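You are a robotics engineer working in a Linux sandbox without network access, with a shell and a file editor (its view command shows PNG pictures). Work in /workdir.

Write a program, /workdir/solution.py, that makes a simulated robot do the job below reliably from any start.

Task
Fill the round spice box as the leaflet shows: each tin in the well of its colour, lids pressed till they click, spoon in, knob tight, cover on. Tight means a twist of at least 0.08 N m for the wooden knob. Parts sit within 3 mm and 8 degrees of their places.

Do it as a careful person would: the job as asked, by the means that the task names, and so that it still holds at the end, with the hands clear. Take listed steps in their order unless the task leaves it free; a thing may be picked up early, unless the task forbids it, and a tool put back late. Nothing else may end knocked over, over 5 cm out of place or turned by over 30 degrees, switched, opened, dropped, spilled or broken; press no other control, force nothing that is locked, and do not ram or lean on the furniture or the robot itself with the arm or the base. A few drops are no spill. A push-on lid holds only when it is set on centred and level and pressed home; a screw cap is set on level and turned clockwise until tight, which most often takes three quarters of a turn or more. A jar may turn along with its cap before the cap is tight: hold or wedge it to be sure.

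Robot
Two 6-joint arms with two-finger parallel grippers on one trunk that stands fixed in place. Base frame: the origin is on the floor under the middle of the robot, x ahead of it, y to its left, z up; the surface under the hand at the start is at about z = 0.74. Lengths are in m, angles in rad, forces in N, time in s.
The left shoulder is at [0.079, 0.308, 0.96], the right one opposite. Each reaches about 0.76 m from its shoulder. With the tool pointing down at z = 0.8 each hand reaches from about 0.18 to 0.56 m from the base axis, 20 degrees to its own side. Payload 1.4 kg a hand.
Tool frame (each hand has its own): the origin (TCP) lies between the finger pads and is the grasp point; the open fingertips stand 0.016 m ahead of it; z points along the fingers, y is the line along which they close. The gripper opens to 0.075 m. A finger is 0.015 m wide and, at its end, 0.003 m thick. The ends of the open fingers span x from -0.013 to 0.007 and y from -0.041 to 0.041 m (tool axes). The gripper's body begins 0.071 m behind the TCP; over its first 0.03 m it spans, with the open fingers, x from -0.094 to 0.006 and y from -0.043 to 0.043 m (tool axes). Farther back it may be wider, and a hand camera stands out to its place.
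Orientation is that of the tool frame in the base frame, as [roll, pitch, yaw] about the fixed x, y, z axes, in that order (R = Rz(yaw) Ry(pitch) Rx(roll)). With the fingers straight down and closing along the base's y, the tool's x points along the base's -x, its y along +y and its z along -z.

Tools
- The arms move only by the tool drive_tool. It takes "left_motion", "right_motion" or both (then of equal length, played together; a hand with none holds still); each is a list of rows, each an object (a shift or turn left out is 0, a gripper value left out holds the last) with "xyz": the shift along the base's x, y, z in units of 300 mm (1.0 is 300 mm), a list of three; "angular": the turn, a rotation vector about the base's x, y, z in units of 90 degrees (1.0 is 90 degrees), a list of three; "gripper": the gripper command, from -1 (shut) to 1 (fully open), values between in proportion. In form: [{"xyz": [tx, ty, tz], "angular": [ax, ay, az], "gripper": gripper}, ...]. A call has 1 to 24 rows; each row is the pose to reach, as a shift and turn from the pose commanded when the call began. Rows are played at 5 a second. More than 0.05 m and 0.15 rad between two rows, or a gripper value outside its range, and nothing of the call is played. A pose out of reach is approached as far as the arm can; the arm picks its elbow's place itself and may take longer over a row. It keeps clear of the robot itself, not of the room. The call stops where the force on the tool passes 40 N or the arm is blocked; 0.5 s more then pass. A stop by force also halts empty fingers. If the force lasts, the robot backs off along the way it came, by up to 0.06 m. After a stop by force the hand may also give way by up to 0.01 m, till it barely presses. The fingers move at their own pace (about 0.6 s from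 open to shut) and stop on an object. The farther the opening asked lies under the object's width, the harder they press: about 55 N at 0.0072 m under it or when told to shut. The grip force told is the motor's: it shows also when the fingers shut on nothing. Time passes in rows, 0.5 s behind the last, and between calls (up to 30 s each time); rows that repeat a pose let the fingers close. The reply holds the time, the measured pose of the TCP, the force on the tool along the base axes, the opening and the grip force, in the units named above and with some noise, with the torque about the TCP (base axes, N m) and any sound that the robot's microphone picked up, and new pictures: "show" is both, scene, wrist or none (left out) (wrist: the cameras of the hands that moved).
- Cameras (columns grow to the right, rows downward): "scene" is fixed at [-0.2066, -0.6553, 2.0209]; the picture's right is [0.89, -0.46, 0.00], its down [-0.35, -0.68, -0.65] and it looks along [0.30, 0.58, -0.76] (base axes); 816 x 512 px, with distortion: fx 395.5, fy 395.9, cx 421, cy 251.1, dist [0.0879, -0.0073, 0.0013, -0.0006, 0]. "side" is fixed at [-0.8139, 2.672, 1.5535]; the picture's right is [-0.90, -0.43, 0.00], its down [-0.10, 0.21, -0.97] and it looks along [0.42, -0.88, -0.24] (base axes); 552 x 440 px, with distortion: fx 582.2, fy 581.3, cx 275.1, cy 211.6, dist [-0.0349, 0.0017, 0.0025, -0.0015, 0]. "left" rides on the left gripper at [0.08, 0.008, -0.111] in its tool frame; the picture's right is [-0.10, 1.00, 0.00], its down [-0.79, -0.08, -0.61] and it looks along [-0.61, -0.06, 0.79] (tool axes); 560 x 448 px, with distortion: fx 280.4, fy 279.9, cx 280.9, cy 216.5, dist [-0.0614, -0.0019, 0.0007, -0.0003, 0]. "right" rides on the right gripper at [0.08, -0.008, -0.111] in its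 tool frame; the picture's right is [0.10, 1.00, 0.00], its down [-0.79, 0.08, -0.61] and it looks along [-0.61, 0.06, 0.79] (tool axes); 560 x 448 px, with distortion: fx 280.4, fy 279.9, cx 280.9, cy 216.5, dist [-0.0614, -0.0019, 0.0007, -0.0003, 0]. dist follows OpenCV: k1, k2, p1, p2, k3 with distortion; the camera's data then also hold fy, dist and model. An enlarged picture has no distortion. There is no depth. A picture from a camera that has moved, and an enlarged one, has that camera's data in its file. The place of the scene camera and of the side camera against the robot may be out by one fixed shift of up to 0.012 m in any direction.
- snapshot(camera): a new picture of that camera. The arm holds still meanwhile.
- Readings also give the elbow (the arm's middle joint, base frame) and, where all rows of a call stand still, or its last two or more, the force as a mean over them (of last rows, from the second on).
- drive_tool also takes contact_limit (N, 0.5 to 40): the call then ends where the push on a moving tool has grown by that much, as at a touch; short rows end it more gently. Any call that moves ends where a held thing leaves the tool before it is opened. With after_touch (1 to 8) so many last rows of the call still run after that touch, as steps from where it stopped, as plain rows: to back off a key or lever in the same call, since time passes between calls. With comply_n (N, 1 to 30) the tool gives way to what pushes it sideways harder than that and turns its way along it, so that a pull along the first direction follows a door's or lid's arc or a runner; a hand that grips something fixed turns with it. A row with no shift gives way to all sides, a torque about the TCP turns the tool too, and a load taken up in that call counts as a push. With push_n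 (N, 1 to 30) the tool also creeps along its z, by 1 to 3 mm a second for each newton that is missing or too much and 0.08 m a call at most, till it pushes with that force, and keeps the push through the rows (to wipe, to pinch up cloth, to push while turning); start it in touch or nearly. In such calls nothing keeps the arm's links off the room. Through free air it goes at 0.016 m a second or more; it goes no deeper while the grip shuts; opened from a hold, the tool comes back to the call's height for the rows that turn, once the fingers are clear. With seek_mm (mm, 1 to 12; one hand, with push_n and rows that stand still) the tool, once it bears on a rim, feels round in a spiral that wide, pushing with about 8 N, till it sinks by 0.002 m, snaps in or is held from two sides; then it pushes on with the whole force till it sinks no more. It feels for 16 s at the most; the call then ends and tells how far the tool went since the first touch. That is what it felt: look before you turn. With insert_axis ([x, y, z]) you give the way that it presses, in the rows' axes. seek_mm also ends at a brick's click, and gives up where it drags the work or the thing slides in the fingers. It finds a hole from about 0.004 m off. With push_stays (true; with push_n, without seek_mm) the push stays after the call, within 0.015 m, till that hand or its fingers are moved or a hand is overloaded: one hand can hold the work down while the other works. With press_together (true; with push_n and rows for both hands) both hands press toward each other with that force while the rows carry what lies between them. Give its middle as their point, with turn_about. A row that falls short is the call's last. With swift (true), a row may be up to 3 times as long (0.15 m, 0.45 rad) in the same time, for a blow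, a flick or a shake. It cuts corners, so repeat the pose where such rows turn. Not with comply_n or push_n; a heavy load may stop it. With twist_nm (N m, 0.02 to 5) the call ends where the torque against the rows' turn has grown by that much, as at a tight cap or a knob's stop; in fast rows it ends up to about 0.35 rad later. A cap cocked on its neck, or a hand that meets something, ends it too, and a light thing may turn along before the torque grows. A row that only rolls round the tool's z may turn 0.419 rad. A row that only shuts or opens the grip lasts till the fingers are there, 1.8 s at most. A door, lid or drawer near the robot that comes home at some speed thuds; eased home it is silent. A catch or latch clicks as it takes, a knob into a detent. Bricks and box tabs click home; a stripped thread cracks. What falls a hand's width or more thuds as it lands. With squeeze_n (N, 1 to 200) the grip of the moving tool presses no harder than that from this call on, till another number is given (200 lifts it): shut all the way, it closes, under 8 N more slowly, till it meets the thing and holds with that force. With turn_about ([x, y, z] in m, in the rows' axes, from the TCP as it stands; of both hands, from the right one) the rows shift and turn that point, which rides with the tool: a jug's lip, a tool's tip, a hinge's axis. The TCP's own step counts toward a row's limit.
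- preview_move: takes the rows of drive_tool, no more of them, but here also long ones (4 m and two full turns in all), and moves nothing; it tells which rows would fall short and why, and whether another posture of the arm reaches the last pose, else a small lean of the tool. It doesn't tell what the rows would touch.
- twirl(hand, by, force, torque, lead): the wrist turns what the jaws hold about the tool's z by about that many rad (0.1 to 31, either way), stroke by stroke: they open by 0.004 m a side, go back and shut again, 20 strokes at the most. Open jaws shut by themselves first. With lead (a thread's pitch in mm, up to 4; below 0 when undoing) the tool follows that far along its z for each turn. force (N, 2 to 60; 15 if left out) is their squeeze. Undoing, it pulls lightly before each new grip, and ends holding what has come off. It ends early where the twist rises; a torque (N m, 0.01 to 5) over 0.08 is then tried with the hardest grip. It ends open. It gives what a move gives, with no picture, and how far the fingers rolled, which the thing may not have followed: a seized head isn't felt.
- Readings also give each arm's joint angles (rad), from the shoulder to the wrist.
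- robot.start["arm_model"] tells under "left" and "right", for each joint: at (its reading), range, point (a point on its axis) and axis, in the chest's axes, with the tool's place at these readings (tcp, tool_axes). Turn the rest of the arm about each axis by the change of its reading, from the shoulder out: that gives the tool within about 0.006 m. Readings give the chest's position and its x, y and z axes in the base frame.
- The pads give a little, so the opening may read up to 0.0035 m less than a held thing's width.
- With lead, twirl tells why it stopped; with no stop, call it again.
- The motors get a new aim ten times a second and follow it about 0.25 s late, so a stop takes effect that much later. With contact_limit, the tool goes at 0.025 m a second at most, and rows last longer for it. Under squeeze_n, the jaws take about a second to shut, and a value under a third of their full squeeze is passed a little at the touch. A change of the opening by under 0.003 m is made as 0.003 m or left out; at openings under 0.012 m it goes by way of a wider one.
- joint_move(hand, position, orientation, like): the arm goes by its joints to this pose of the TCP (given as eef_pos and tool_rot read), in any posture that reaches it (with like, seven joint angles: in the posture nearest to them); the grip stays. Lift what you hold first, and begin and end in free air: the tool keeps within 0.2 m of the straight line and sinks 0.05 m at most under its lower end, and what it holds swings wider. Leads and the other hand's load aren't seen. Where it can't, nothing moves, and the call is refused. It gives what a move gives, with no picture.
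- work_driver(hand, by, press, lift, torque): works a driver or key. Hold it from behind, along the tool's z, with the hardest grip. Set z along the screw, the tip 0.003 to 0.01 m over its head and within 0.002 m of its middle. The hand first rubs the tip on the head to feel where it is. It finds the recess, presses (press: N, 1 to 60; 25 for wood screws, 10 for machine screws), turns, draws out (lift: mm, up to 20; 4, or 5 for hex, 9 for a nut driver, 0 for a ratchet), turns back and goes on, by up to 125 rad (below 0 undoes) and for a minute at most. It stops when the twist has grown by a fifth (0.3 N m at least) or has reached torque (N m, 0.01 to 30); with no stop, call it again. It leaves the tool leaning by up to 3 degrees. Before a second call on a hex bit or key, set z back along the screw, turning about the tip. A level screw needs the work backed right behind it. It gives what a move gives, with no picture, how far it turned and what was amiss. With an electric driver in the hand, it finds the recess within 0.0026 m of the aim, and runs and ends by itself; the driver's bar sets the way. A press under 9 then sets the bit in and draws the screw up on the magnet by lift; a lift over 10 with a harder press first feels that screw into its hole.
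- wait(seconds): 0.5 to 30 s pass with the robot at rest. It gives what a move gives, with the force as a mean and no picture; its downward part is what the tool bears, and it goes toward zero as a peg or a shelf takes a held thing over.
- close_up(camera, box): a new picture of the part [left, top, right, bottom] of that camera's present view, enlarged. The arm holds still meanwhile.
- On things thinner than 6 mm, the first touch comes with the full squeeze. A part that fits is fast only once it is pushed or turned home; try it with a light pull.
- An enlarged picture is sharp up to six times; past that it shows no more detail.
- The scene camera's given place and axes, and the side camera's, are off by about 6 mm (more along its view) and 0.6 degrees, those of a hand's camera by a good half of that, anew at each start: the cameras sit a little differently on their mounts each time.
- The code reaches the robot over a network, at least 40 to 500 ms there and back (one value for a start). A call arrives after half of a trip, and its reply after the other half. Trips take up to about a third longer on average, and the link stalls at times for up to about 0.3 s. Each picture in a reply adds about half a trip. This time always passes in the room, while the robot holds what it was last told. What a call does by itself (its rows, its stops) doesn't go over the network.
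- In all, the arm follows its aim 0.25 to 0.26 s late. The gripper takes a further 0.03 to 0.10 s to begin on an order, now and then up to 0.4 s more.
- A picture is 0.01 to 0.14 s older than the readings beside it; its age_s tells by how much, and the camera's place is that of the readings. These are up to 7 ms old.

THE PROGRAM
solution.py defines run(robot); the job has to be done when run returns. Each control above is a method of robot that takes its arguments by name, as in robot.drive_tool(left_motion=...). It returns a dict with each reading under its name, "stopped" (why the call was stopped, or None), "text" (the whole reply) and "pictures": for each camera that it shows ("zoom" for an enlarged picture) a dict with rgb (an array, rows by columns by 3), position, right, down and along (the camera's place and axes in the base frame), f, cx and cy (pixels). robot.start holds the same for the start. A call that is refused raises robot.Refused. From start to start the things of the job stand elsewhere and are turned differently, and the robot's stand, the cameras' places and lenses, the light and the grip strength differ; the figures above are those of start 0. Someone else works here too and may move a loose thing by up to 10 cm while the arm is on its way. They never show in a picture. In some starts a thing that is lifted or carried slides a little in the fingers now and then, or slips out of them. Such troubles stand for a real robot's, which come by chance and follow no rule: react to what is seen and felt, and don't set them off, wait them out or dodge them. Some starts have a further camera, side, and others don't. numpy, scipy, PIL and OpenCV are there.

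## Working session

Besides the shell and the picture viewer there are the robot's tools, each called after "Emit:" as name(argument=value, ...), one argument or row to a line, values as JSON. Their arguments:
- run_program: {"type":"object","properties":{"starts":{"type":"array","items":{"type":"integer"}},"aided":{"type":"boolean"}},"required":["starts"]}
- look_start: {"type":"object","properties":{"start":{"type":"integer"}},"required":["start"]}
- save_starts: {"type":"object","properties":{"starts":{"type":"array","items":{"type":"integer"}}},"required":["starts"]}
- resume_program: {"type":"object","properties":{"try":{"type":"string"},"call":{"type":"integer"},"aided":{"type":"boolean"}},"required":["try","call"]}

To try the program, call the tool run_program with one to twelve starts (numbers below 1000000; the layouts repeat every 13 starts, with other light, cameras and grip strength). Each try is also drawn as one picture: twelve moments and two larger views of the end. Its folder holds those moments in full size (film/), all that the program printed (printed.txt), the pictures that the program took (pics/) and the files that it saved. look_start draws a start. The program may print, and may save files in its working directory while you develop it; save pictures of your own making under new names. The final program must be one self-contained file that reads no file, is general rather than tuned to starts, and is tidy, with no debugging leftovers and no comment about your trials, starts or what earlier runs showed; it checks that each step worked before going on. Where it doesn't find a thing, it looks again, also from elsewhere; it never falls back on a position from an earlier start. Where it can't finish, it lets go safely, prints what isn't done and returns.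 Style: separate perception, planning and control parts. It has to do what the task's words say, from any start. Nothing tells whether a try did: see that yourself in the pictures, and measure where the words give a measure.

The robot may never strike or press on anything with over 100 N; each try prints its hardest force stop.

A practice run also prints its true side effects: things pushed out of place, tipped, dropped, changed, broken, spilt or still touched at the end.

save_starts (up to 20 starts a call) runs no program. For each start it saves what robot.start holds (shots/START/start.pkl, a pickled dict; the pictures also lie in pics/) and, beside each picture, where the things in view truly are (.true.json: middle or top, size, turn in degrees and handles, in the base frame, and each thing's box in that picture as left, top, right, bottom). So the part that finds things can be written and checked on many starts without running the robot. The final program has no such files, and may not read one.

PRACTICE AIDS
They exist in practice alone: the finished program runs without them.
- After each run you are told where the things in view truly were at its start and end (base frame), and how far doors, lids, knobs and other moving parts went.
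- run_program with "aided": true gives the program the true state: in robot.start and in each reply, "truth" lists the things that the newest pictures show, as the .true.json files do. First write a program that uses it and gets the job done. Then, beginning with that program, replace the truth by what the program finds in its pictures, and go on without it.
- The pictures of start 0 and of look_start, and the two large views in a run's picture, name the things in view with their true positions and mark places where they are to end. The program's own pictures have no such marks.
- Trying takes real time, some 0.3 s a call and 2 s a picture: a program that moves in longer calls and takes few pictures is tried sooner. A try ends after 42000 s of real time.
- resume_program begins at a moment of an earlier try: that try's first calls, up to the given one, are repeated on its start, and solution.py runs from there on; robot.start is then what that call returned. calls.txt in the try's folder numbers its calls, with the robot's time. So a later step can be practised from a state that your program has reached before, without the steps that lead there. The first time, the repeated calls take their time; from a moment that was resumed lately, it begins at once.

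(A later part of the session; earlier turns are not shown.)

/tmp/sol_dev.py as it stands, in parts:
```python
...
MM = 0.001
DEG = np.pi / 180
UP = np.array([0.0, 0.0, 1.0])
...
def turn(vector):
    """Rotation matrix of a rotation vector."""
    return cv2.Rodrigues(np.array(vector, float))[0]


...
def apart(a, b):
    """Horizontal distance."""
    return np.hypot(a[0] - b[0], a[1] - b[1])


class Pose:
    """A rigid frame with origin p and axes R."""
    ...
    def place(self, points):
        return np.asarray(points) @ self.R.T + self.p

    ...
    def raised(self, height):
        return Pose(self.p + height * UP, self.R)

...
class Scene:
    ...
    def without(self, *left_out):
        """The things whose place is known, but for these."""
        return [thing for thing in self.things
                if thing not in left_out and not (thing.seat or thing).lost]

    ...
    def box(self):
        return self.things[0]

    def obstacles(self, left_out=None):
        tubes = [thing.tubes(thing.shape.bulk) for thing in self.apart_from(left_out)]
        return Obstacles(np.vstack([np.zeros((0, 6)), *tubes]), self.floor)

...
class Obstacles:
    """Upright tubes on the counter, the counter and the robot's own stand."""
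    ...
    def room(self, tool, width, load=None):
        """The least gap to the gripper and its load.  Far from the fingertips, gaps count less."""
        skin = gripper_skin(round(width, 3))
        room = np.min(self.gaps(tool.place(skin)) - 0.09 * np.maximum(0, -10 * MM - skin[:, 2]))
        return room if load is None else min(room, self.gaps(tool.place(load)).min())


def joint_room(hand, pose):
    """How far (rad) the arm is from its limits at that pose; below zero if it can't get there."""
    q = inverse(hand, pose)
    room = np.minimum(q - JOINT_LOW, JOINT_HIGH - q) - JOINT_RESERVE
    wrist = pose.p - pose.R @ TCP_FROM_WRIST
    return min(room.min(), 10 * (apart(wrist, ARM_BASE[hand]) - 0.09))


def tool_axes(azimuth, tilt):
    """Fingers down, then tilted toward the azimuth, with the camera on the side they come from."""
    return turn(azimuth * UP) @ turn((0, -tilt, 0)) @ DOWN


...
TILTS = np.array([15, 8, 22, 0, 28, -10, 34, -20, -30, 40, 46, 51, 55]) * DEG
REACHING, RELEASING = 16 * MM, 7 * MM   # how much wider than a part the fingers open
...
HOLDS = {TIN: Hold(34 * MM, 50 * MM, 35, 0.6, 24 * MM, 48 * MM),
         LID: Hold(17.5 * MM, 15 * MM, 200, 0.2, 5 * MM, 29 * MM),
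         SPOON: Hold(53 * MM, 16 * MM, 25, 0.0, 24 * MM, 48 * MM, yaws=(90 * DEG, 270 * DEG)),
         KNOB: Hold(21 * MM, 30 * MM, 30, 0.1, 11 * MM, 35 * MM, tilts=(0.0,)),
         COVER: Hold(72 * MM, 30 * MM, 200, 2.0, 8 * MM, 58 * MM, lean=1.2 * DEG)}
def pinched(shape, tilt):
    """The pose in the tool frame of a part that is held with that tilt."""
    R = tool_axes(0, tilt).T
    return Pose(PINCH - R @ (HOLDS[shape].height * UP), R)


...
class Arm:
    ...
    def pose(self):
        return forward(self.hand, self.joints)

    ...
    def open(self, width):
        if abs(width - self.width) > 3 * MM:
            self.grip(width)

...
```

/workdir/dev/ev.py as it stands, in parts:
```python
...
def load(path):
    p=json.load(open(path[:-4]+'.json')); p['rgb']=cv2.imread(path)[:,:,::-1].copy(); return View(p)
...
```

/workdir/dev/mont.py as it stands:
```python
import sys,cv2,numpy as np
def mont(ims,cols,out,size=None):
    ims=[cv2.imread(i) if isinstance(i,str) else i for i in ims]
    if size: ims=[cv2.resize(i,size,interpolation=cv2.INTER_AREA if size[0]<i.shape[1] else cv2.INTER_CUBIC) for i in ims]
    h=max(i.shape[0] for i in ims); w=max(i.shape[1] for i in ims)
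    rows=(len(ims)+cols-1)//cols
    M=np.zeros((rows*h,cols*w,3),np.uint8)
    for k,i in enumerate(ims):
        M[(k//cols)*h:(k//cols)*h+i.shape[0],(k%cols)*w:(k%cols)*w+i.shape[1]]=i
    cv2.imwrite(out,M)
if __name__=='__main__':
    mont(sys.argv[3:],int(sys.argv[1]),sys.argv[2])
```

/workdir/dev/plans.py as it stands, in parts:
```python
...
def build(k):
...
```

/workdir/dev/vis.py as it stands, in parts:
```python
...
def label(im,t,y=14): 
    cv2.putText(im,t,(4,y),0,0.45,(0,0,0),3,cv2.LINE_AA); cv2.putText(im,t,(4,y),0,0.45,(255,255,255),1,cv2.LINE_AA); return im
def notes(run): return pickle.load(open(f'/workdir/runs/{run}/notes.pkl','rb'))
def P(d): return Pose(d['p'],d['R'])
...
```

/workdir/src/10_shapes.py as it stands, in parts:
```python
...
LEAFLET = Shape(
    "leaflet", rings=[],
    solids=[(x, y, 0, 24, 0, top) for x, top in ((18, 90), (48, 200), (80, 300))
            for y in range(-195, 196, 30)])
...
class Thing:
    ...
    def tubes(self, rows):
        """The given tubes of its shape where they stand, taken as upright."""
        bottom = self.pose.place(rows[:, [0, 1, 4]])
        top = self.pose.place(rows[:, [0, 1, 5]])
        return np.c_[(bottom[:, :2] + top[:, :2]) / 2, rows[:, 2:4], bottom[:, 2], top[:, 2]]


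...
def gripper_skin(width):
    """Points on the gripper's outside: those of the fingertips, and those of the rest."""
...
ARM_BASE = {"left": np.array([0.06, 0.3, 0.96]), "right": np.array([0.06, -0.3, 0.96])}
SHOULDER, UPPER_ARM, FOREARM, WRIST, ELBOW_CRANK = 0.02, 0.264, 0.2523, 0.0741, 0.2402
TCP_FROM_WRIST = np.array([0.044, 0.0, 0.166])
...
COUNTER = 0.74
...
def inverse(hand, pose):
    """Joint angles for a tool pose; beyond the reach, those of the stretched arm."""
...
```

```bash
cd /workdir && cat dev/plans.py dev/hook.py dev/build.py dev/log.py dev/pics.py dev/vis.py; ls shots
```

```text
import sys; sys.path.insert(0,'/workdir/dev')
from vis import *
import lib
def build(k):
    T=[]
    for c in ('scene','left','right','side'):
        try:
            for t in json.load(open(f'/workdir/shots/{k}/pics/000_{c}.true.json'))['things']:
                if not any(t['name']==u['name'] and np.allclose(t['centre'],u['centre'],atol=0.003) for u in T): T.append(t)
        except FileNotFoundError: pass
    s=Scene(); b=[t for t in T if t['name'].startswith('round')][0]
    s.things=[Thing(BOX,Pose((*b['centre'][:2],COUNTER),turn((b['yaw']+90)*DEG*UP)))]
    s.things.append(Thing(LEAFLET,Pose(s.box.pose.p+(0.19,0,0))))
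    for t in T:
        sh={'tin':TIN,'lid':LID,'cover':COVER,'knob':KNOB,'spoon':HOLDER}.get(t['name'].split()[-1])
        if sh: s.things.append(Thing(sh,Pose((*t['centre'][:2],t['foot_top_z'][0])),t['name'].split()[0] if sh is TIN else ''))
    return s
lib.roughness=lambda views,places: np.where((places[:,0]>0.2)&(np.abs(places[:,1])<0.6),0.05,1)
def trial(s,thing,base,seat,out):
    for _ in range(3):
        try:
            hand,tilt,spot=plan_grip(s,thing,base.pose@seat); hold=HOLDS[thing.shape]; ih=pinched(thing.shape,tilt); ob=s.obstacles(thing); ob.floor=min(ob.floor,thing.pose.p[2])
            m,g=best_tool(hand,hold,thing.pose,ih,ob,REACHING)
            route(hand,stance(hand,45*DEG,0.22),g.raised(max(64*MM-hold.height,32*MM)),s.obstacles(),hold.width+REACHING)
            m2,t=best_tool(hand,hold,spot or base.pose@seat,ih,ob,RELEASING)
            route(hand,g.raised(0.028),t.raised(0.018 if spot else hold.hover),ob,hold.width,ih.place(thing.shape.skin))
            if spot or tilt<0 or min(m,m2)<4 or thing.shape in (COVER,KNOB): out.append(f'{thing}({thing.pose.p[0]:.2f},{thing.pose.p[1]:.2f}){hand[0]}{tilt/DEG:.0f}{"R" if spot else ""}[{m:.0f},{m2:.0f}]')
            if thing.shape is KNOB:
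                p=(base.pose@seat).p; a=spin(hand,t,p,4.5,s.obstacles(base)); out.append('stroke %d'%(5*len(spin(hand,a[-1],p,-4.5,s.obstacles(base)))))
            s.take_up(thing)
            if spot is None: break
            s.move(thing,spot)
        except Trouble as e: out.append(f'!!{thing}{thing.pose.p[:2]} {e}'); break
    s.move(thing,base.pose@seat); thing.seat=base
for k in map(int,sys.argv[1:]):
    s=build(k); out=[]; box=s.box
    names=['turmeric','mint','cumin','mustard','coriander','chili','salt']
    for w in FILLING:
        t=[t for t in s.loose(TIN) if t.name==names[w]]
        if t: trial(s,t[0],box,WELL_SEATS[w],out)
        else: s.things.append(Thing(TIN,box.pose@WELL_SEATS[w],seat=box))
    for w in FILLING:
        if s.loose(LID): trial(s,min(s.loose(LID),key=lambda t:apart(t.pose.p,box.pose.p)),box,WELL_SEATS[w]@LID_SEAT,out)
    if s.of(HOLDER):
        sp=Thing(SPOON,Pose(s.of(HOLDER)[0].pose.p,SPOON_SEAT.R),seat=s.of(HOLDER)[0]); s.things.append(sp); trial(s,sp,box,SPOON_SEAT,out)
    c=s.of(COVER)[0]
    if not s.of(KNOB): s.things.append(Thing(KNOB,Pose((0.3,-0.5,COUNTER))))
    trial(s,s.of(KNOB)[0],c,KNOB_SEAT,out); trial(s,c,box,COVER_SEAT,out)
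    print(k,' '.join(out),flush=True)

import pickle as _pickle, traceback as _traceback, time as _time
NOTES=[]; CALLS=[0]
def _plain(x):
    if isinstance(x,View): return dict(view=x.call,pose=(x.pose.p,x.pose.R),tool=None if x.tool is None else (x.tool.p,x.tool.R),width=x.width)
    if isinstance(x,Pose): return dict(p=x.p,R=x.R)
    if isinstance(x,Fit): return dict(p=x.pose.p,R=x.pose.R,match=x.match,count=x.count)
    if isinstance(x,Thing): return dict(shape=x.shape.name,p=x.pose.p,R=x.pose.R,name=x.name,colour=x.colour,seated=x.seat is not None)
    if isinstance(x,Shape): return x.name
    if isinstance(x,np.ndarray): return x.copy()
    if isinstance(x,(list,tuple)): return [_plain(y) for y in x]
    if isinstance(x,dict): return {_plain(k):_plain(y) for k,y in x.items()}
    if x is None or isinstance(x,(str,int,float,np.generic)): return x
    return str(x)
def note(tag,*a): NOTES.append((CALLS[0],tag,*_plain(a)))
_init=View.__init__
def _vinit(self,picture,*a,**k): _init(self,picture,*a,**k); self.call=picture.get('call')
View.__init__=_vinit
class _Rec:
    def __init__(s,robot):
        s._r=robot; s.start=robot.start; s.Refused=robot.Refused
        for k,p in s.start.get('pictures',{}).items(): p['call']=(0,k)
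    def __getattr__(s,name):
        f=getattr(s._r,name)
        def call(**k):
            r=f(**k); CALLS[0]+=1
            for c,p in r.get('pictures',{}).items(): p['call']=(CALLS[0],c)
            NOTES.append((CALLS[0],'call',name,k,{a:b for a,b in r.items() if a!='pictures'})); return r
        return call
_run=globals().get('experiment') or run
def run(robot):
    t=_time.time(); np.set_printoptions(precision=2,suppress=True,linewidth=200)
    try: _run(_Rec(robot))
    except Exception: print(_traceback.format_exc()[-1500:])
    finally:
        _pickle.dump(NOTES,open('notes.pkl','wb')); print('calls',CALLS[0],'real s %.0f cpu %.0f'%(_time.time()-t,_time.process_time()))
class _P(_pickle.Pickler):
    def persistent_id(s,o):
        if isinstance(o,type) and o.__name__=='Refused': return ('refused',)
        if isinstance(o,Shape): return ('g',[k for k,v in globals().items() if v is o][0])
        if isinstance(o,_Rec): return ('robot',)
        if isinstance(o,type) and globals().get(o.__name__) is o and o.__module__==View.__module__: return ('g',o.__name__)
def checkpoint(job,tag=''):
    for v in job.scene.views:
        v.blurred={}
        for k in ('tone','slopes','warmth','gripper_mask'): v.__dict__.pop(k,None)
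    with open(f'ck_{CALLS[0]}.pkl','wb') as f: _P(f).dump(job) if len(job.scene.loose(TIN))==7 else None
    note('checkpoint',tag)
def restore(robot,run,call):
    class U(_pickle.Unpickler):
        def persistent_load(s,i): return robot if i[0]=='robot' else robot.Refused if i[0]=='refused' else globals()[i[1]]
    job=U(open(f'/workdir/runs/{run}/ck_{call}.pkl','rb')).load(); return job
import sys,glob
def source(dev=True):
    out=''
    for f in sorted(glob.glob('/workdir/src/*.py')): out+=open(f).read().rstrip('\n')+'\n\n'
    if not dev: out=''.join(l for l in out.splitlines(True) if not l.rstrip().endswith('#D'))
    return out.rstrip('\n')+'\n'
if __name__=='__main__':
    if sys.argv[1:]==['final']: s=source(False)
    else: s=source()+''.join('\n'+open(f).read() for f in sys.argv[1:])+open('/workdir/dev/hook.py').read()
    compile(s,'solution.py','exec'); open('/workdir/solution.py','w').write(s); print(len(s.splitlines()),'lines')
import sys; sys.path.insert(0,'/workdir/dev')
from vis import *
np.set_printoptions(precision=1,suppress=True,linewidth=220)
def f2(a): return np.array2string(np.array(a),precision=2,suppress_small=True,max_line_width=200)
def show(run,lo=0,hi=99999,tags=None):
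    for n in notes(run):
        if not lo<=n[0]<=hi or (tags and n[1] not in tags): continue
        c,t,*a=n
        if t=='call':
            if tags: print(c,a[0],'t',a[2].get('time_s'),[l for l in a[2]['text'].split('\n') if not l.startswith(('left','right','chest','time'))])
        elif t in('look','calibrate'): pass
        elif t=='follow':
            if tags: print(c,t,a[0][0],f2(a[1]),a[2].astype(int),a[4])
        elif t=='discover':
            if tags or a[4] is None: print(c,t,a[1],'%.2f'%a[2],a[3]['p']/MM,a[4] and a[4]['shape'])
        elif t=='scene':
            if tags: print(c,[(x['name'] or x['shape'],*(x['p']/MM).round().astype(int).tolist()) for x in a[0]])
        elif t=='plan': print(c,t,a[0]['name'] or a[0]['shape'],a[0]['p']/MM,a[1],'%.0f'%a[2],a[3] and a[3]['p']/MM)
        elif t in('inspect','held','base','seated'):
            d=a[2]['p']-a[1]['p']; print(c,t,a[1]['name'] or a[1]['shape'],'m %.2f n %d'%(a[2]['match'],a[2]['count']),'d',d/MM,'lean',turn_between(UP,a[2]['R'][:,2])[:2]/DEG)
        elif t=='gripped': print(c,t,a[0],'w %.1f'%(a[1]/MM),'pinch at',(P(a[2]).place(PINCH)-a[3]['p'])/MM,'q',(inverse(a[0],P(a[2]))/DEG).round())
        elif t=='knob': print(c,t,'%.2f %.2f'%(a[1]['match'],a[2]['match']),a[3])
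        elif t=='jog': print(c,t,f2(a[1]),'->',f2(a[2]))
        else: print(c,t,*a)
if __name__=='__main__':
    a=sys.argv; show(a[1],int(a[2]) if a[2:] else 0,int(a[3]) if a[3:] else 99999,a[4].split(',') if a[4:] else None)
import sys; sys.path.insert(0,'/workdir/dev')
from vis import *
def draw(run,call,tag,k=1.0,which=-1,dotted=True):
    n=[n for n in notes(run) if n[0]==call and n[1]==tag][which]; v=view(run,n[2]); im=bgr(v,0.7,k)
    if tag=='discover':
        if n[6]: dots(im,v,*outline(v,SH[n[6]['shape']],P(n[6]),(),8/k),k)
        return label(im,f'{call} {n[3]} {n[4]:.2f}')
    if tag=='look': return label(im,f'{call}')
    if tag=='knob': return label(im,f'{call}')
    sh=SH[n[3]['shape']]
    if dotted: dots(im,v,*outline(v,sh,P(n[4]),[TH(t) for t in n[5]+n[6]] if tag=='base' else (),10/k),k)
    return label(im,f"{run[4:]} {call} {tag} m{n[4]['match']:.2f} n{n[4]['count']}")
if __name__=='__main__':
    ims=[]
    for a in sys.argv[2:]:
        r,c,t,*w=a.split(':'); ims.append(draw(r,int(c),t,which=int(w[0]) if w else -1))
    mont(ims,int(sys.argv[1]),'v/a.png')
from lib import *
def tool_pose(r,h): return Pose(r[h+'_eef_pos'],Rotation.from_euler('xyz',r[h+'_tool_rot']).as_matrix())
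def cam_pose(p): return Pose(p['position'],Rotation.from_matrix(np.array([p['right'],p['down'],p['along']]).T).as_matrix())
def bgr(v,g=0.7,k=1): 
    im=(255*(v.rgb[:,:,::-1]/255.)**g).astype('uint8')
    return im if k==1 else cv2.resize(im,None,fx=k,fy=k,interpolation=cv2.INTER_CUBIC)
def dots(im,v,pts,al,k=1,flip=False):
    if len(pts)==0: return im
    n=edge_normals(v,pts,al); o,c=nearest_edges(v,pts,n,1.5)
    for u,oo,cc in zip(v.pixels(pts),o,c):
        cv2.circle(im,tuple(int(round(16*((a+.5)*k-.5))) for a in u),14,(0,255,0) if abs(oo)<1 and cc>0.4 else (255,0,255),-1,cv2.LINE_AA,4)
    return im
def label(im,t,y=14): 
    cv2.putText(im,t,(4,y),0,0.45,(0,0,0),3,cv2.LINE_AA); cv2.putText(im,t,(4,y),0,0.45,(255,255,255),1,cv2.LINE_AA); return im
def notes(run): return pickle.load(open(f'/workdir/runs/{run}/notes.pkl','rb'))
def P(d): return Pose(d['p'],d['R'])
def view(run,d):
    n,c=d['view']; f=picfile(run,n,c); p=json.load(open(f+'.json')); p['rgb']=cv2.imread(f+'.png')[:,:,::-1].copy()
    v=View(p,Pose(*d['pose']),d['tool'] and Pose(*d['tool']),d['width']); v.call=d['view']; return v
def truth(k): return json.load(open(f'/workdir/shots/{k%13}/pics/000_left.true.json'))['things']

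@cache
def picmap(run):
    calls=[n[0] for n in notes(run) if n[1]=='call' and n[2] in('snapshot','close_up')]
    files=sorted((f[:-4] for f in glob.glob(f'/workdir/runs/{run}/pics/*.png') if not os.path.basename(f).startswith('000')),key=lambda f:int(os.path.basename(f).split('_')[0]))
    if len(files)!=len(calls): print('picture count differs',len(files),len(calls))
    return dict(zip(calls[::-1],files[::-1]))
def picfile(run,n,c): return f'/workdir/runs/{run}/pics/000_{c}' if n==0 else picmap(run)[n]
SH={s.name:s for s in (BOX,TIN,LID,KNOB,COVER,HOLDER,SPOON,LEAFLET)}
def TH(d): return Thing(SH[d['shape']],P(d),d['name'],d['colour'])
def calls(run): return {n[0]:n for n in notes(run) if n[1]=='call'}
def raw(r,h):
    q=np.array(r[h+'_joint angles'])[[0,1,3,4,5,6]]; s=-1 if h=='left' else 1
    return np.array([s*q[0],q[1],q[2],q[3],s*(q[4]-np.pi/2),s*q[5]])
def aims_of(run):
    C=calls(run); cur={}; out={}
    for k in sorted(C):
        n=C[k]
        if n[2]=='joint_move': cur[n[3]['hand']]=Pose(n[3]['position'],Rotation.from_euler('xyz',n[3]['orientation']).as_matrix())
        if n[2]=='drive_tool':
            key=[x for x in n[3] if x.endswith('motion')][0]; h=key[:-7]; o=cur.get(h)
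            if o is None: continue
            ps=[o.moved(np.array(r.get('xyz',[0,0,0]))*0.3,np.array(r.get('angular',[0,0,0]))*np.pi/2) for r in n[3][key]]
            out[k]=(h,inverse(h,o),np.array([inverse(h,p) for p in ps])); cur[h]=ps[-1]
    return out
0
1
10
11
12
2
3
4
5
6
7
8
9
```

```bash
cd /workdir && cat dev/x_knob.py dev/x_rest.py dev/lib.py dev/ed.py; python - <<'E'
import json
for k in range(13):
    T=[]
    for c in ('scene','left','right','side'):
        try:
            for t in json.load(open(f'/workdir/shots/{k}/pics/000_{c}.true.json'))['things']:
                if not any(t['name']==u['name'] and abs(t['centre'][0]-u['centre'][0])<.003 for u in T): T.append(t)
        except FileNotFoundError: pass
    print(k,' '.join(f"{t['name'].split()[0][:4] if t['name'].endswith('tin') else t['name'].split()[-1][:5]}({t['centre'][0]:.2f},{t['centre'][1]:.2f})" for t in T))
E
```

```text
def experiment(robot):
    job=restore(robot,'016_start0',80); scene=job.scene
    arm=job.crew.arms['right']; cover=scene.of(COVER)[0]; ob=scene.obstacles(cover)
    knob=Thing(KNOB,cover.pose@KNOB_SEAT)
    arm.grip(0,200); arm.load=knob; arm.in_hand=arm.pose.inverse()@knob.pose; arm.in_hand.p[1]=0
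    for F,tw in ((4,2),(8,0.15),(8,0.25),(8,3),(14,3),(22,3),(30,3)):
        poses=spin(arm.hand,arm.pose,arm.pose.place(arm.in_hand.p),-0.6,ob); y0=arm.pose.yaw; why=''
        arm.heard=''
        try: arm.follow([poses],0.06,False,F,twist_nm=tw)
        except Stopped as e: why=str(e)[-90:]
        r=robot.snapshot(camera='right')
        print(F,'turned %.0f'%((y0-arm.pose.yaw)%(2*np.pi)/DEG),arm.readings['right_moment'][2],arm.readings['right_contact_force'],why,arm.heard,[(t['centre'],t['yaw']) for t in r.get('truth',[]) if 'cover' in t['name']])
        arm.bear()
def experiment(robot):
    job=restore(robot,'014_start0',286); job.troubles=Trouble,robot.Refused; job.scene.last_loss=None
    for a in job.crew.arms.values(): a.heard=''
    print([(str(t),str(t.seat)) for t in job.scene.things][:3])
    print(job.work(job.stages()[2:])); job.clear_hands()
import glob,sys,pickle,json,os
sys.path.insert(0,'/workdir/dev')
def source(dev=True):
    out=''
    for f in sorted(glob.glob('/workdir/src/*.py')): out+=open(f).read().rstrip('\n')+'\n\n'
    if not dev: out=''.join(l for l in out.splitlines(True) if not l.rstrip().endswith('#D'))
    return out.rstrip('\n')+'\n'
def note(*a): pass
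open('/tmp/sol_dev.py','w').write(source())
exec(compile(source(),'/tmp/sol_dev.py','exec'))
from mont import mont
np.set_printoptions(precision=2,suppress=True,linewidth=200)

def sub(f,a,b,n=1):
    f='/workdir/'+f; s=open(f).read(); assert s.count(a)>=1,(f,a); assert n==0 or s.count(a)==n,(f,a,s.count(a)); open(f,'w').write(s.replace(a,b))
def between(f,a,b,new):
    f='/workdir/'+f; s=open(f).read(); assert s.count(a)==1,(f,a,s.count(a)); i=s.index(a); j=s.index(b,i) if b else len(s); open(f,'w').write(s[:i]+new+s[j:])
0 box(0.45,-0.01) turm(0.46,0.42) chil(0.29,0.62) salt(0.44,0.55) mint(0.26,-0.06) cumi(0.64,0.58) must(0.46,0.34) cori(0.63,0.30) spoon(0.44,-0.38) cover(0.48,-0.24) lid(0.56,0.42) lid(0.38,0.14) lid(0.54,0.27) lid(0.29,0.24) lid(0.37,-0.53)
1 box(0.39,-0.06) turm(0.41,0.37) chil(0.56,0.21) salt(0.31,0.52) mint(0.56,0.32) cumi(0.49,0.28) must(0.41,0.28) cori(0.34,0.19) spoon(0.39,-0.43) cover(0.43,-0.29) lid(0.33,0.38) lid(0.18,0.30) lid(0.24,0.09) lid(0.56,0.48) lid(0.26,-0.37)
2 box(0.53,-0.09) turm(0.56,0.32) chil(0.47,0.25) salt(0.60,0.40) mint(0.56,0.15) cumi(0.43,0.46) must(0.56,0.23) cori(0.64,0.18) spoon(0.54,-0.48) cover(0.58,-0.34) lid(0.39,0.34) lid(0.35,-0.12) lid(0.33,0.20) lid(0.48,0.16) lid(0.36,-0.34)
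3 box(0.45,-0.09) turm(0.46,0.27) chil(0.65,0.24) salt(0.52,0.27) mint(0.38,0.38) cumi(0.54,0.18) must(0.46,0.18) cori(0.55,0.11) spoon(0.44,-0.53) cover(0.48,-0.39) lid(0.38,0.23) lid(0.23,0.28) lid(0.51,0.41) lid(0.26,-0.09)
4 box(0.43,0.02) turm(0.46,0.41) chil(0.45,0.25) salt(0.37,0.34) mint(0.55,0.27) cumi(0.54,0.33) must(0.46,0.33) cori(0.41,0.56) spoon(0.43,-0.36) cover(0.47,-0.23) lid(0.63,0.46) lid(0.27,-0.01) lid(0.54,0.40) lid(0.23,0.32) lid(0.28,0.09) lid(0.27,-0.16)
5 box(0.47,0.04) turm(0.46,0.40) chil(0.38,0.40) salt(0.50,0.51) mint(0.39,0.23) cumi(0.54,0.32) must(0.46,0.32) cori(0.23,0.18) spoon(0.43,-0.36) cover(0.46,-0.22) lid(0.59,0.47) lid(0.41,0.56) lid(0.30,0.53) lid(0.30,0.31) lid(0.47,0.24) lid(0.26,0.05)
6 box(0.45,-0.03) turm(0.46,0.32) chil(0.22,0.17) salt(0.56,0.27) mint(0.25,-0.10) cumi(0.56,0.47) must(0.46,0.23) cori(0.54,0.15) spoon(0.42,-0.49) cover(0.46,-0.36) lid(0.38,0.23) lid(0.34,0.16) lid(0.41,0.39) lid(0.30,0.23) lid(0.29,0.05) lid(0.29,-0.41)
7 box(0.52,0.06) turm(0.51,0.42) chil(0.49,0.51) salt(0.43,0.43) mint(0.34,0.12) cumi(0.59,0.32) must(0.51,0.34) cori(0.73,0.33) spoon(0.48,-0.37) cover(0.52,-0.23) lid(0.37,0.53) lid(0.43,0.25) lid(0.35,0.42) lid(0.51,0.23) lid(0.36,0.29) lid(0.29,-0.02)
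8 box(0.50,0.01) turm(0.51,0.42) chil(0.43,0.42) salt(0.62,0.53) mint(0.34,-0.04) cumi(0.58,0.39) must(0.51,0.34) cori(0.55,0.53) spoon(0.49,-0.37) cover(0.53,-0.24) lid(0.78,0.32) lid(0.70,0.30) lid(0.36,0.49) lid(0.32,0.08) lid(0.41,0.26) lid(0.49,-0.51)
9 box(0.48,0.09) turm(0.51,0.47) chil(0.65,0.57) salt(0.58,0.41) mint(0.42,0.47) cumi(0.74,0.34) must(0.51,0.39) cori(0.60,0.28) spoon(0.49,-0.33) cover(0.48,-0.16) lid(0.39,0.32) lid(0.51,0.29) lid(0.50,0.58) lid(0.35,0.39) lid(0.33,0.22) lid(0.30,-0.23)
10 box(0.42,-0.04) turm(0.41,0.32) chil(0.58,0.48) salt(0.68,0.27) mint(0.22,-0.12) cumi(0.33,0.30) must(0.41,0.23) cori(0.48,0.16) spoon(0.37,-0.50) cover(0.42,-0.36) lid(0.46,0.46) lid(0.32,0.47) lid(0.34,0.17) lid(0.21,-0.00) lid(0.25,0.19) lid(0.19,-0.22)
11 box(0.46,-0.05) turm(0.46,0.37) chil(0.38,0.46) salt(0.50,0.45) mint(0.70,0.25) cumi(0.54,0.28) must(0.46,0.28) cori(0.38,0.36) spoon(0.41,-0.43) cover(0.46,-0.30) lid(0.38,0.26) lid(0.45,0.18) lid(0.23,0.39) lid(0.34,0.18) lid(0.29,0.07) lid(0.35,-0.44)
12 box(0.41,-0.10) turm(0.41,0.32) chil(0.33,0.32) salt(0.49,0.24) mint(0.62,0.42) cumi(0.42,0.44) must(0.41,0.23) cori(0.37,0.16) spoon(0.39,-0.46) cover(0.43,-0.33) lid(0.32,0.48) lid(0.31,0.05) lid(0.24,0.22) lid(0.22,0.03) lid(0.33,-0.50)
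```

```bash
cd /workdir && cat > dev/dbg.py <<'E'
import sys; sys.path.insert(0,'/workdir/dev')
sys.argv=sys.argv[:1]
from plans import *
for k,xy in ((8,(0.78,0.32)),(9,(0.74,0.34)),(10,(0.68,0.27)),(7,(0.73,0.33))):
    s=build(k); th=min(s.things[2:],key=lambda t:apart(t.pose.p,xy)); print(k,th,th.pose.p,'box',s.box.pose.p)
    hold=HOLDS[th.shape]
    for tilt in TILTS[-5:].tolist()+[60*DEG,65*DEG]:
        best=[]
        for yaw in hold.yaws:
            tool=th.pose@Pose(R=turn(yaw*UP))@pinched(th.shape,tilt).inverse()
            ob=s.obstacles(th); ob2=Obstacles(np.vstack([t.tubes(t.shape.bulk) for t in s.without(th) if t.shape is not LEAFLET]),COUNTER)
            best.append((joint_room('left',tool)/DEG,joint_room('left',tool.raised(0.03))/DEG,joint_room('left',tool.raised(0.048))/DEG,ob.room(tool.raised(6*MM),hold.width+REACHING)/MM,ob2.room(tool.raised(6*MM),hold.width+REACHING)/MM,yaw/DEG))
        best.sort(key=lambda b:-b[0]); print(' tilt %.0f'%(tilt/DEG),*[np.round(b,0) for b in best[:3]])
E
python dev/dbg.py; python - <<'E'
import json
for k in (0,8,9,10):
    for t in json.load(open(f'/workdir/shots/{k}/pics/000_scene.true.json'))['things']:
        if 'leaf' in t['name'] or 'round' in t['name'] or 'board' in t['name']: print(k,{a:b for a,b in t.items() if a!='box'})
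E
```

```text
8 lid [0.78 0.32 0.74] box [0.5  0.01 0.74]
 tilt -30 [-17. -18. -19.  15.  15.  50.] [-17. -17. -17.  15.  15.  60.] [-17. -17. -17.  15.  15.  70.]
 tilt 40 [-17. -17. -17.  16.  16.   0.] [-17. -17. -17.  16.  16.  10.] [-17. -17. -17.  16.  16.  20.]
 tilt 46 [-17. -17. -17.  16.  16.   0.] [-17. -17. -17.  16.  16.  10.] [-17. -17. -17.  15.  16.  20.]
 tilt 51 [-17. -17. -17.  14.  14.   0.] [-17. -17. -17.  14.  14.  10.] [-17. -17. -17.  12.  14.  20.]
 tilt 55 [-17. -17. -17.   4.   4.   0.] [-17. -17. -17.   4.   4.  10.] [-17. -17. -17.   4.   4.  20.]
 tilt 60 [ 4.  5.  5. -8. -8.  0.] [ 1.  3.  3. -8. -8. 10.] [ -1.   1.   1.  -8.  -8. 350.]
 tilt 65 [ 15.  17.  18. -20. -20.   0.] [ 14.  16.  16. -20. -20.  10.] [ 12.  14.  15. -20. -20. 350.]
9 cumin [0.74 0.34 0.74] box [0.48 0.09 0.74]
 tilt -30 [-17. -17. -19.  -8.  31.  60.] [-17. -17. -17.  -9.  31.  70.] [-17. -17. -17.  -7.  31.  80.]
 tilt 40 [-17. -17. -17. -19.  12.   0.] [-17. -17. -17. -19.  12.  10.] [-17. -17. -17. -19.  12.  20.]
 tilt 46 [  2.  -2.  -6. -19.   3.   0.] [  1.  -3.  -7. -18.  -1.  10.] [ -5. -10. -17. -19.   3. 350.]
 tilt 51 [ 18.  17.  16. -18.   3.   0.] [ 18.  17.  16. -18.  -2.  10.] [ 15.  14.  13. -17.  -5. 350.]
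 tilt 55 [ 27.  27.  26. -17.   2.   0.] [ 26.  26.  25. -17. -12.  10.] [ 24.  24.  23. -17.  -9. 350.]
 tilt 60 [ 35.  35.  35. -17.   2.   0.] [ 35.  35.  34. -20. -20.  10.] [ 33.  33.  32. -16.  -9. 350.]
 tilt 65 [ 41.  42.  42. -16.  -4.   0.] [ 40.  41.  41. -20. -20.  10.] [ 39.  39.  39. -15.  -9. 350.]
10 salt [0.68 0.27 0.74] box [ 0.42 -0.04  0.74]
 tilt -30 [-15. -15. -15.  31.  31. 130.] [-17. -19. -20.  31.  31.  50.] [-17. -17. -17.  31.  31.  60.]
 tilt 40 [27. 25. 23. 26. 32.  0.] [ 26.  24.  22.  23.  32. 350.] [25. 23. 21. 19. 32. 10.]
 tilt 46 [39. 38. 37. 26. 32.  0.] [ 38.  37.  36.  26.  32. 350.] [37. 36. 35. 17. 32. 10.]
 tilt 51 [47. 46. 45. 26. 30.  0.] [ 46.  46.  45.  29.  30. 350.] [45. 45. 44. 15. 30. 10.]
 tilt 55 [52. 52. 51. 20. 20.  0.] [ 52.  51.  51.  20.  20. 350.] [51. 50. 50. 15. 20. 10.]
 tilt 60 [56. 58. 58.  8.  8.  0.] [ 56.  57.  57.   8.   8. 350.] [56. 56. 56.  8.  8. 10.]
 tilt 65 [54. 57. 57. -4. -4. 20.] [ 52.  52.  52.  -4.  -4. 330.] [ 52.  56.  58.  -4.  -4. 340.]
7 coriander [0.73 0.33 0.74] box [0.52 0.06 0.74]
 tilt -30 [-17. -17. -18.  19.  31.  60.] [-17. -17. -17.  18.  31.  70.] [-17. -17. -17.  19.  31.  80.]
 tilt 40 [-17. -17. -17. -15.  12.   0.] [-17. -17. -17. -12.  12.  10.] [-17. -17. -17. -11.  12.  20.]
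 tilt 46 [  8.   6.   4. -10.  -3.   0.] [  7.   5.   2. -12.  -1.  10.] [  5.   2.  -1.  -6.  -0. 350.]
 tilt 51 [22. 22. 20. -5. -5.  0.] [22. 21. 19. -8. -8. 10.] [ 20.  19.  18.  -8.  -8. 350.]
 tilt 55 [ 30.  30.  29. -12. -12.   0.] [ 30.  29.  28. -12. -12.  10.] [ 28.  28.  27. -12. -12. 350.]
 tilt 60 [ 38.  38.  38. -20. -20.   0.] [ 37.  37.  37. -18. -18.  10.] [ 36.  36.  36. -19. -19. 350.]
 tilt 65 [ 44.  44.  44. -20. -20.   0.] [ 43.  44.  44. -20. -20.  10.] [ 42.  42.  42. -20. -20. 350.]
0 {'name': 'round spice box', 'centre': [0.454, -0.008, 0.755], 'size': [0.19, 0.19, 0.03], 'yaw': -90.0, 'tilt': 0, 'foot_top_z': [0.74, 0.77]}
8 {'name': 'round spice box', 'centre': [0.499, 0.009, 0.755], 'size': [0.19, 0.19, 0.03], 'yaw': -88.0, 'tilt': 0, 'foot_top_z': [0.74, 0.77]}
9 {'name': 'round spice box', 'centre': [0.482, 0.093, 0.755], 'size': [0.19, 0.19, 0.03], 'yaw': -93.0, 'tilt': 0, 'foot_top_z': [0.74, 0.77]}
10 {'name': 'round spice box', 'centre': [0.419, -0.042, 0.755], 'size': [0.19, 0.19, 0.03], 'yaw': -84.0, 'tilt': 0, 'foot_top_z': [0.74, 0.77]}
```

```bash
cd /workdir && python - <<'E'
import sys; sys.path.insert(0,'/workdir/dev')
from vis import *
ims=[]
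for k in (7,8,9,10):
    im=cv2.imread(f'shots/{k}/pics/000_scene.png'); T=json.load(open(f'shots/{k}/pics/000_scene.true.json'))['things']
    b=[t for t in T if t['name'].startswith('round')][0]; print(k,b, [ (t['centre']) for t in T if t['centre'][0]>0.67])
    key=[x for x in b if 'box' in x or 'pix' in x][0]; cx=int((b[key][0]+b[key][2])/2); cy=int((b[key][1]+b[key][3])/2)
    c=im[max(0,cy-120):cy+45,cx-140:cx+80]; ims.append(label(cv2.resize(c,None,fx=3.4,fy=3.4,interpolation=cv2.INTER_CUBIC),str(k)))
mont(ims,2,'v/a.png')
E
```

```text
7 {'name': 'round spice box', 'centre': [0.519, 0.055, 0.755], 'size': [0.19, 0.19, 0.03], 'yaw': -81.0, 'tilt': 0, 'foot_top_z': [0.74, 0.77], 'box': [481, 275, 523, 315]} [[0.731, 0.327, 0.761]]
8 {'name': 'round spice box', 'centre': [0.499, 0.009, 0.755], 'size': [0.19, 0.19, 0.03], 'yaw': -88.0, 'tilt': 0, 'foot_top_z': [0.74, 0.77], 'box': [578, 131, 627, 154]} [[0.78, 0.316, 0.751], [0.698, 0.299, 0.751]]
9 {'name': 'round spice box', 'centre': [0.482, 0.093, 0.755], 'size': [0.19, 0.19, 0.03], 'yaw': -93.0, 'tilt': 0, 'foot_top_z': [0.74, 0.77], 'box': [472, 299, 527, 333]} [[0.736, 0.34, 0.761]]
10 {'name': 'round spice box', 'centre': [0.419, -0.042, 0.755], 'size': [0.19, 0.19, 0.03], 'yaw': -84.0, 'tilt': 0, 'foot_top_z': [0.74, 0.77], 'box': [431, 315, 476, 360]} [[0.683, 0.271, 0.761]]
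```

View /workdir/v/a.png

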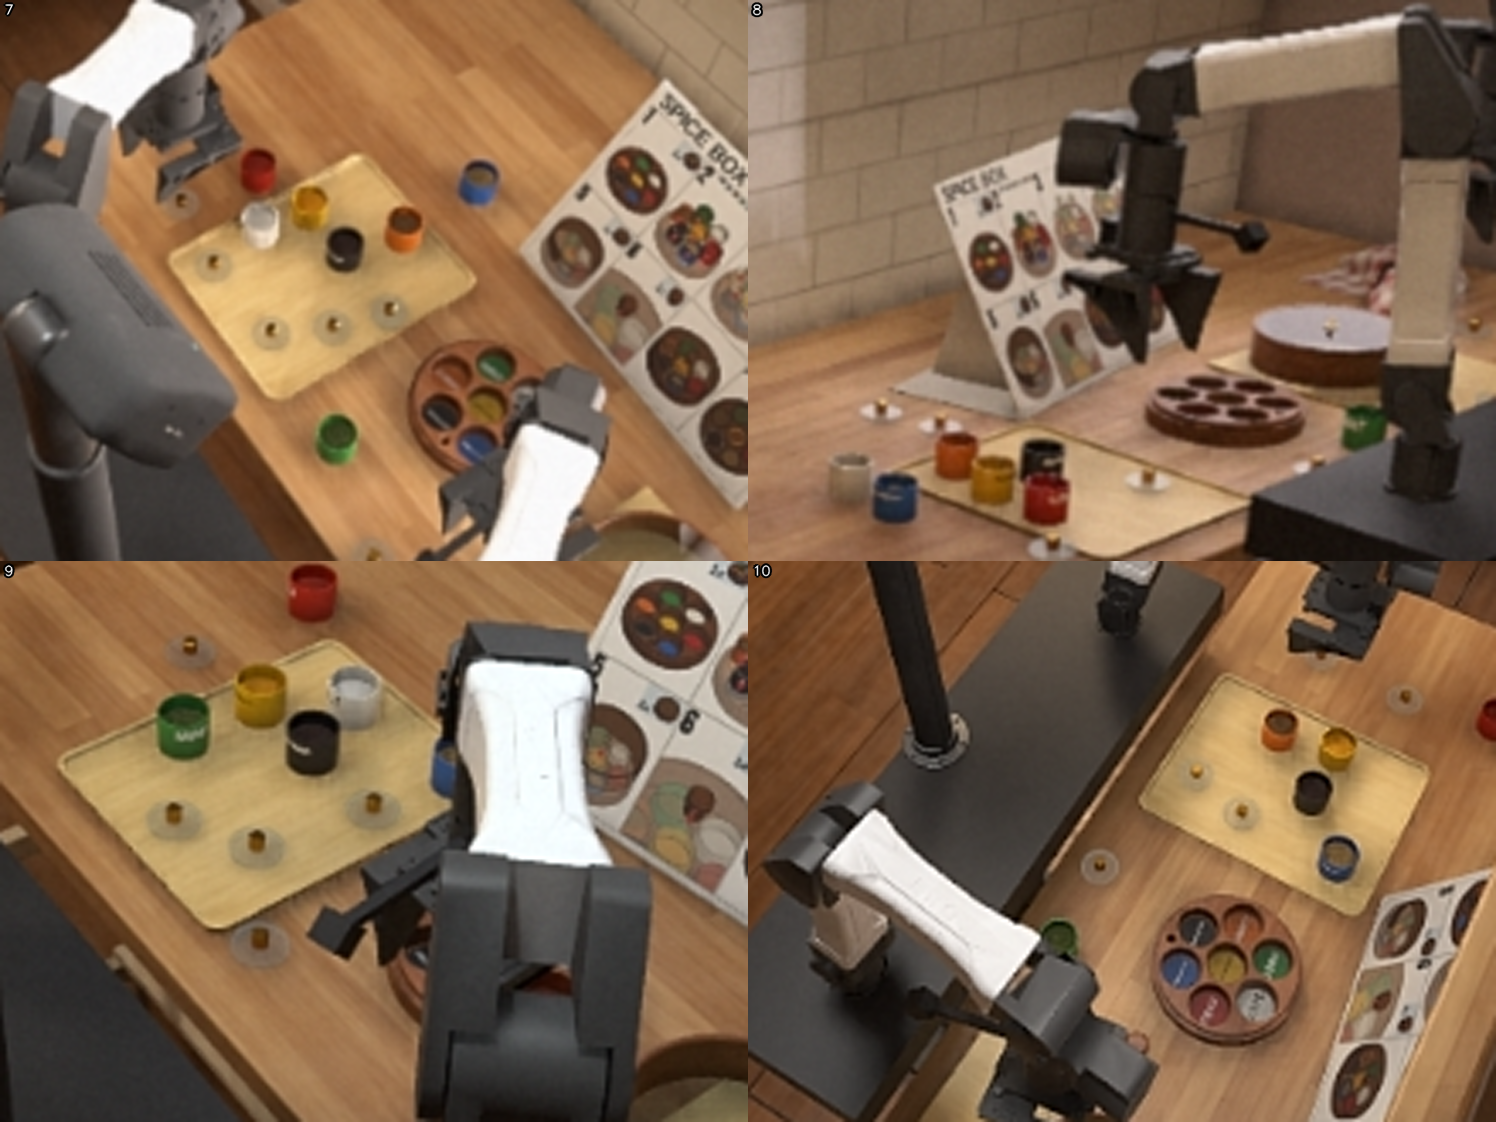

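```bash
cd /workdir && python - <<'E'
import sys; sys.path.insert(0,'/workdir/dev')
from vis import *
np.set_printoptions(precision=3)
for r in sorted(os.listdir('runs')):
    try: N=notes(r)
    except Exception: continue
    for n in N:
        if n[1]=='scene':
            b=n[2][0]; l=[x for x in n[2] if x['shape']=='leaflet']
            if l: l=l[0]; print(r,b['p'][:2],'%.0f'%(P(b).yaw/DEG),'leaflet',l['p'][:2]-b['p'][:2],'%.0f'%(P(l).yaw/DEG))
            break
for tilt in np.arange(52,60):
    th=Pose((0.780,0.316,0.74))
    for pz in (10,12.5):
        R=tool_axes(0.02,tilt*DEG); tool=Pose(th.p+17.5*MM*UP-R@np.array([1.5,0,pz])*MM,R)
        x,y,z=tool.p-tool.R@TCP_FROM_WRIST-ARM_BASE['left']; pitch=np.pi-tilt*DEG
        r=np.hypot(x,y)-SHOULDER-WRIST*np.sin(pitch); z-=WRIST*np.cos(pitch)
        print(tilt,pz,'slack %.1f'%((UPPER_ARM+FOREARM-np.hypot(r,z))/MM),'bend %.0f'%((inverse('left',tool)[2]-ELBOW_CRANK)/DEG),'cam gap %.1f'%((tool.place(gripper_skin(0.03))[:,2].min()-0.74)/MM),end=' | ')
    print()
E
```

```text
013_start0 [ 0.455 -0.01 ] -0 leaflet [ 0.178 -0.014] 3
014_start0 [ 0.454 -0.01 ] -0 leaflet [ 0.178 -0.002] 3
019_start0 [ 0.454 -0.011] -0 leaflet [ 0.178 -0.014] 3
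019_start1 [ 0.39  -0.061] -5 leaflet [ 0.19  -0.014] 0
52 10 slack -15.0 bend 0 cam gap 9.9 | 52 12.5 slack -13.0 bend 0 cam gap 11.4 | 
53 10 slack -11.8 bend 0 cam gap 9.9 | 53 12.5 slack -9.7 bend 0 cam gap 11.4 | 
54 10 slack -8.6 bend 0 cam gap 8.4 | 54 12.5 slack -6.5 bend 0 cam gap 9.8 | 
55 10 slack -5.6 bend 0 cam gap 5.9 | 55 12.5 slack -3.5 bend 0 cam gap 7.3 | 
56 10 slack -2.6 bend 0 cam gap 3.4 | 56 12.5 slack -0.4 bend 0 cam gap 4.8 | 
57 10 slack 0.3 bend 4 cam gap 1.0 | 57 12.5 slack 2.5 bend 11 cam gap 2.3 | 
58 10 slack 3.1 bend 13 cam gap -1.5 | 58 12.5 slack 5.3 bend 17 cam gap -0.2 | 
59 10 slack 5.9 bend 17 cam gap -3.9 | 59 12.5 slack 8.1 bend 20 cam gap -2.6 | 
```

Emit:
save_starts(
  starts=[21,34,47,15,28],
)

```text
shots/21: start.pkl, pics/000_scene.true.json, pics/000_right.true.json, pics/000_left.true.json, pics/000_side.true.json
shots/34: start.pkl, pics/000_scene.true.json, pics/000_right.true.json, pics/000_left.true.json, pics/000_side.true.json
shots/47: start.pkl, pics/000_scene.true.json, pics/000_right.true.json, pics/000_left.true.json, pics/000_side.true.json
shots/15: start.pkl, pics/000_scene.true.json, pics/000_right.true.json, pics/000_left.true.json, pics/000_side.true.json
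shots/28: start.pkl, pics/000_scene.true.json, pics/000_right.true.json, pics/000_left.true.json, pics/000_side.true.json
```

```bash
cd /workdir && python - <<'E'
import json,pickle
for k in (8,21,34,47,2,15,28):
    T=[]
    for c in ('scene','left','right','side'):
        try:
            for t in json.load(open(f'/workdir/shots/{k}/pics/000_{c}.true.json'))['things']:
                if not any(t['name']==u['name'] and abs(t['centre'][0]-u['centre'][0])<.003 for u in T): T.append(t)
        except FileNotFoundError: pass
    print(k,' '.join(f"{t['name'].split()[0][:4] if t['name'].endswith('tin') else t['name'].split()[-1][:5]}({t['centre'][0]:.3f},{t['centre'][1]:.3f})" for t in T))
E
```

```text
8 box(0.499,0.009) turm(0.508,0.417) chil(0.430,0.417) salt(0.625,0.526) mint(0.342,-0.044) cumi(0.585,0.393) must(0.508,0.335) cori(0.548,0.532) spoon(0.490,-0.374) cover(0.532,-0.239) lid(0.780,0.316) lid(0.698,0.299) lid(0.359,0.488) lid(0.319,0.078) lid(0.415,0.260) lid(0.489,-0.505)
21 box(0.499,0.009) turm(0.508,0.417) chil(0.430,0.417) salt(0.625,0.526) mint(0.342,-0.044) cumi(0.585,0.393) must(0.508,0.335) cori(0.548,0.532) spoon(0.490,-0.374) cover(0.532,-0.239) lid(0.780,0.316) lid(0.698,0.299) lid(0.359,0.488) lid(0.319,0.078) lid(0.415,0.260) lid(0.489,-0.505)
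34 box(0.499,0.009) turm(0.508,0.417) chil(0.430,0.417) salt(0.625,0.526) mint(0.342,-0.044) cumi(0.585,0.393) must(0.508,0.335) cori(0.548,0.532) spoon(0.490,-0.374) cover(0.532,-0.239) lid(0.780,0.316) lid(0.698,0.299) lid(0.359,0.488) lid(0.319,0.078) lid(0.415,0.260) lid(0.489,-0.505)
47 box(0.499,0.009) turm(0.508,0.417) chil(0.430,0.417) salt(0.625,0.526) mint(0.342,-0.044) cumi(0.585,0.393) must(0.508,0.335) cori(0.548,0.532) spoon(0.490,-0.374) cover(0.532,-0.239) lid(0.780,0.316) lid(0.698,0.299) lid(0.359,0.488) lid(0.319,0.078) lid(0.415,0.260) lid(0.489,-0.505)
2 box(0.531,-0.094) turm(0.558,0.317) chil(0.473,0.249) salt(0.601,0.397) mint(0.558,0.153) cumi(0.434,0.463) must(0.558,0.235) cori(0.638,0.177) spoon(0.539,-0.480) cover(0.579,-0.345) lid(0.387,0.335) lid(0.352,-0.124) lid(0.331,0.199) lid(0.482,0.158) lid(0.364,-0.337)
15 box(0.531,-0.094) turm(0.558,0.317) chil(0.473,0.249) salt(0.601,0.397) mint(0.558,0.153) cumi(0.434,0.463) must(0.558,0.235) cori(0.638,0.177) spoon(0.539,-0.480) cover(0.579,-0.345) lid(0.387,0.335) lid(0.352,-0.124) lid(0.331,0.199) lid(0.482,0.158) lid(0.364,-0.337)
28 box(0.531,-0.094) turm(0.558,0.317) chil(0.473,0.249) salt(0.601,0.397) mint(0.558,0.153) cumi(0.434,0.463) must(0.558,0.235) cori(0.638,0.177) cover(0.579,-0.345) lid(0.387,0.335) lid(0.352,-0.124) lid(0.331,0.199) lid(0.482,0.158) lid(0.364,-0.337) lid(0.376,-0.518)
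```

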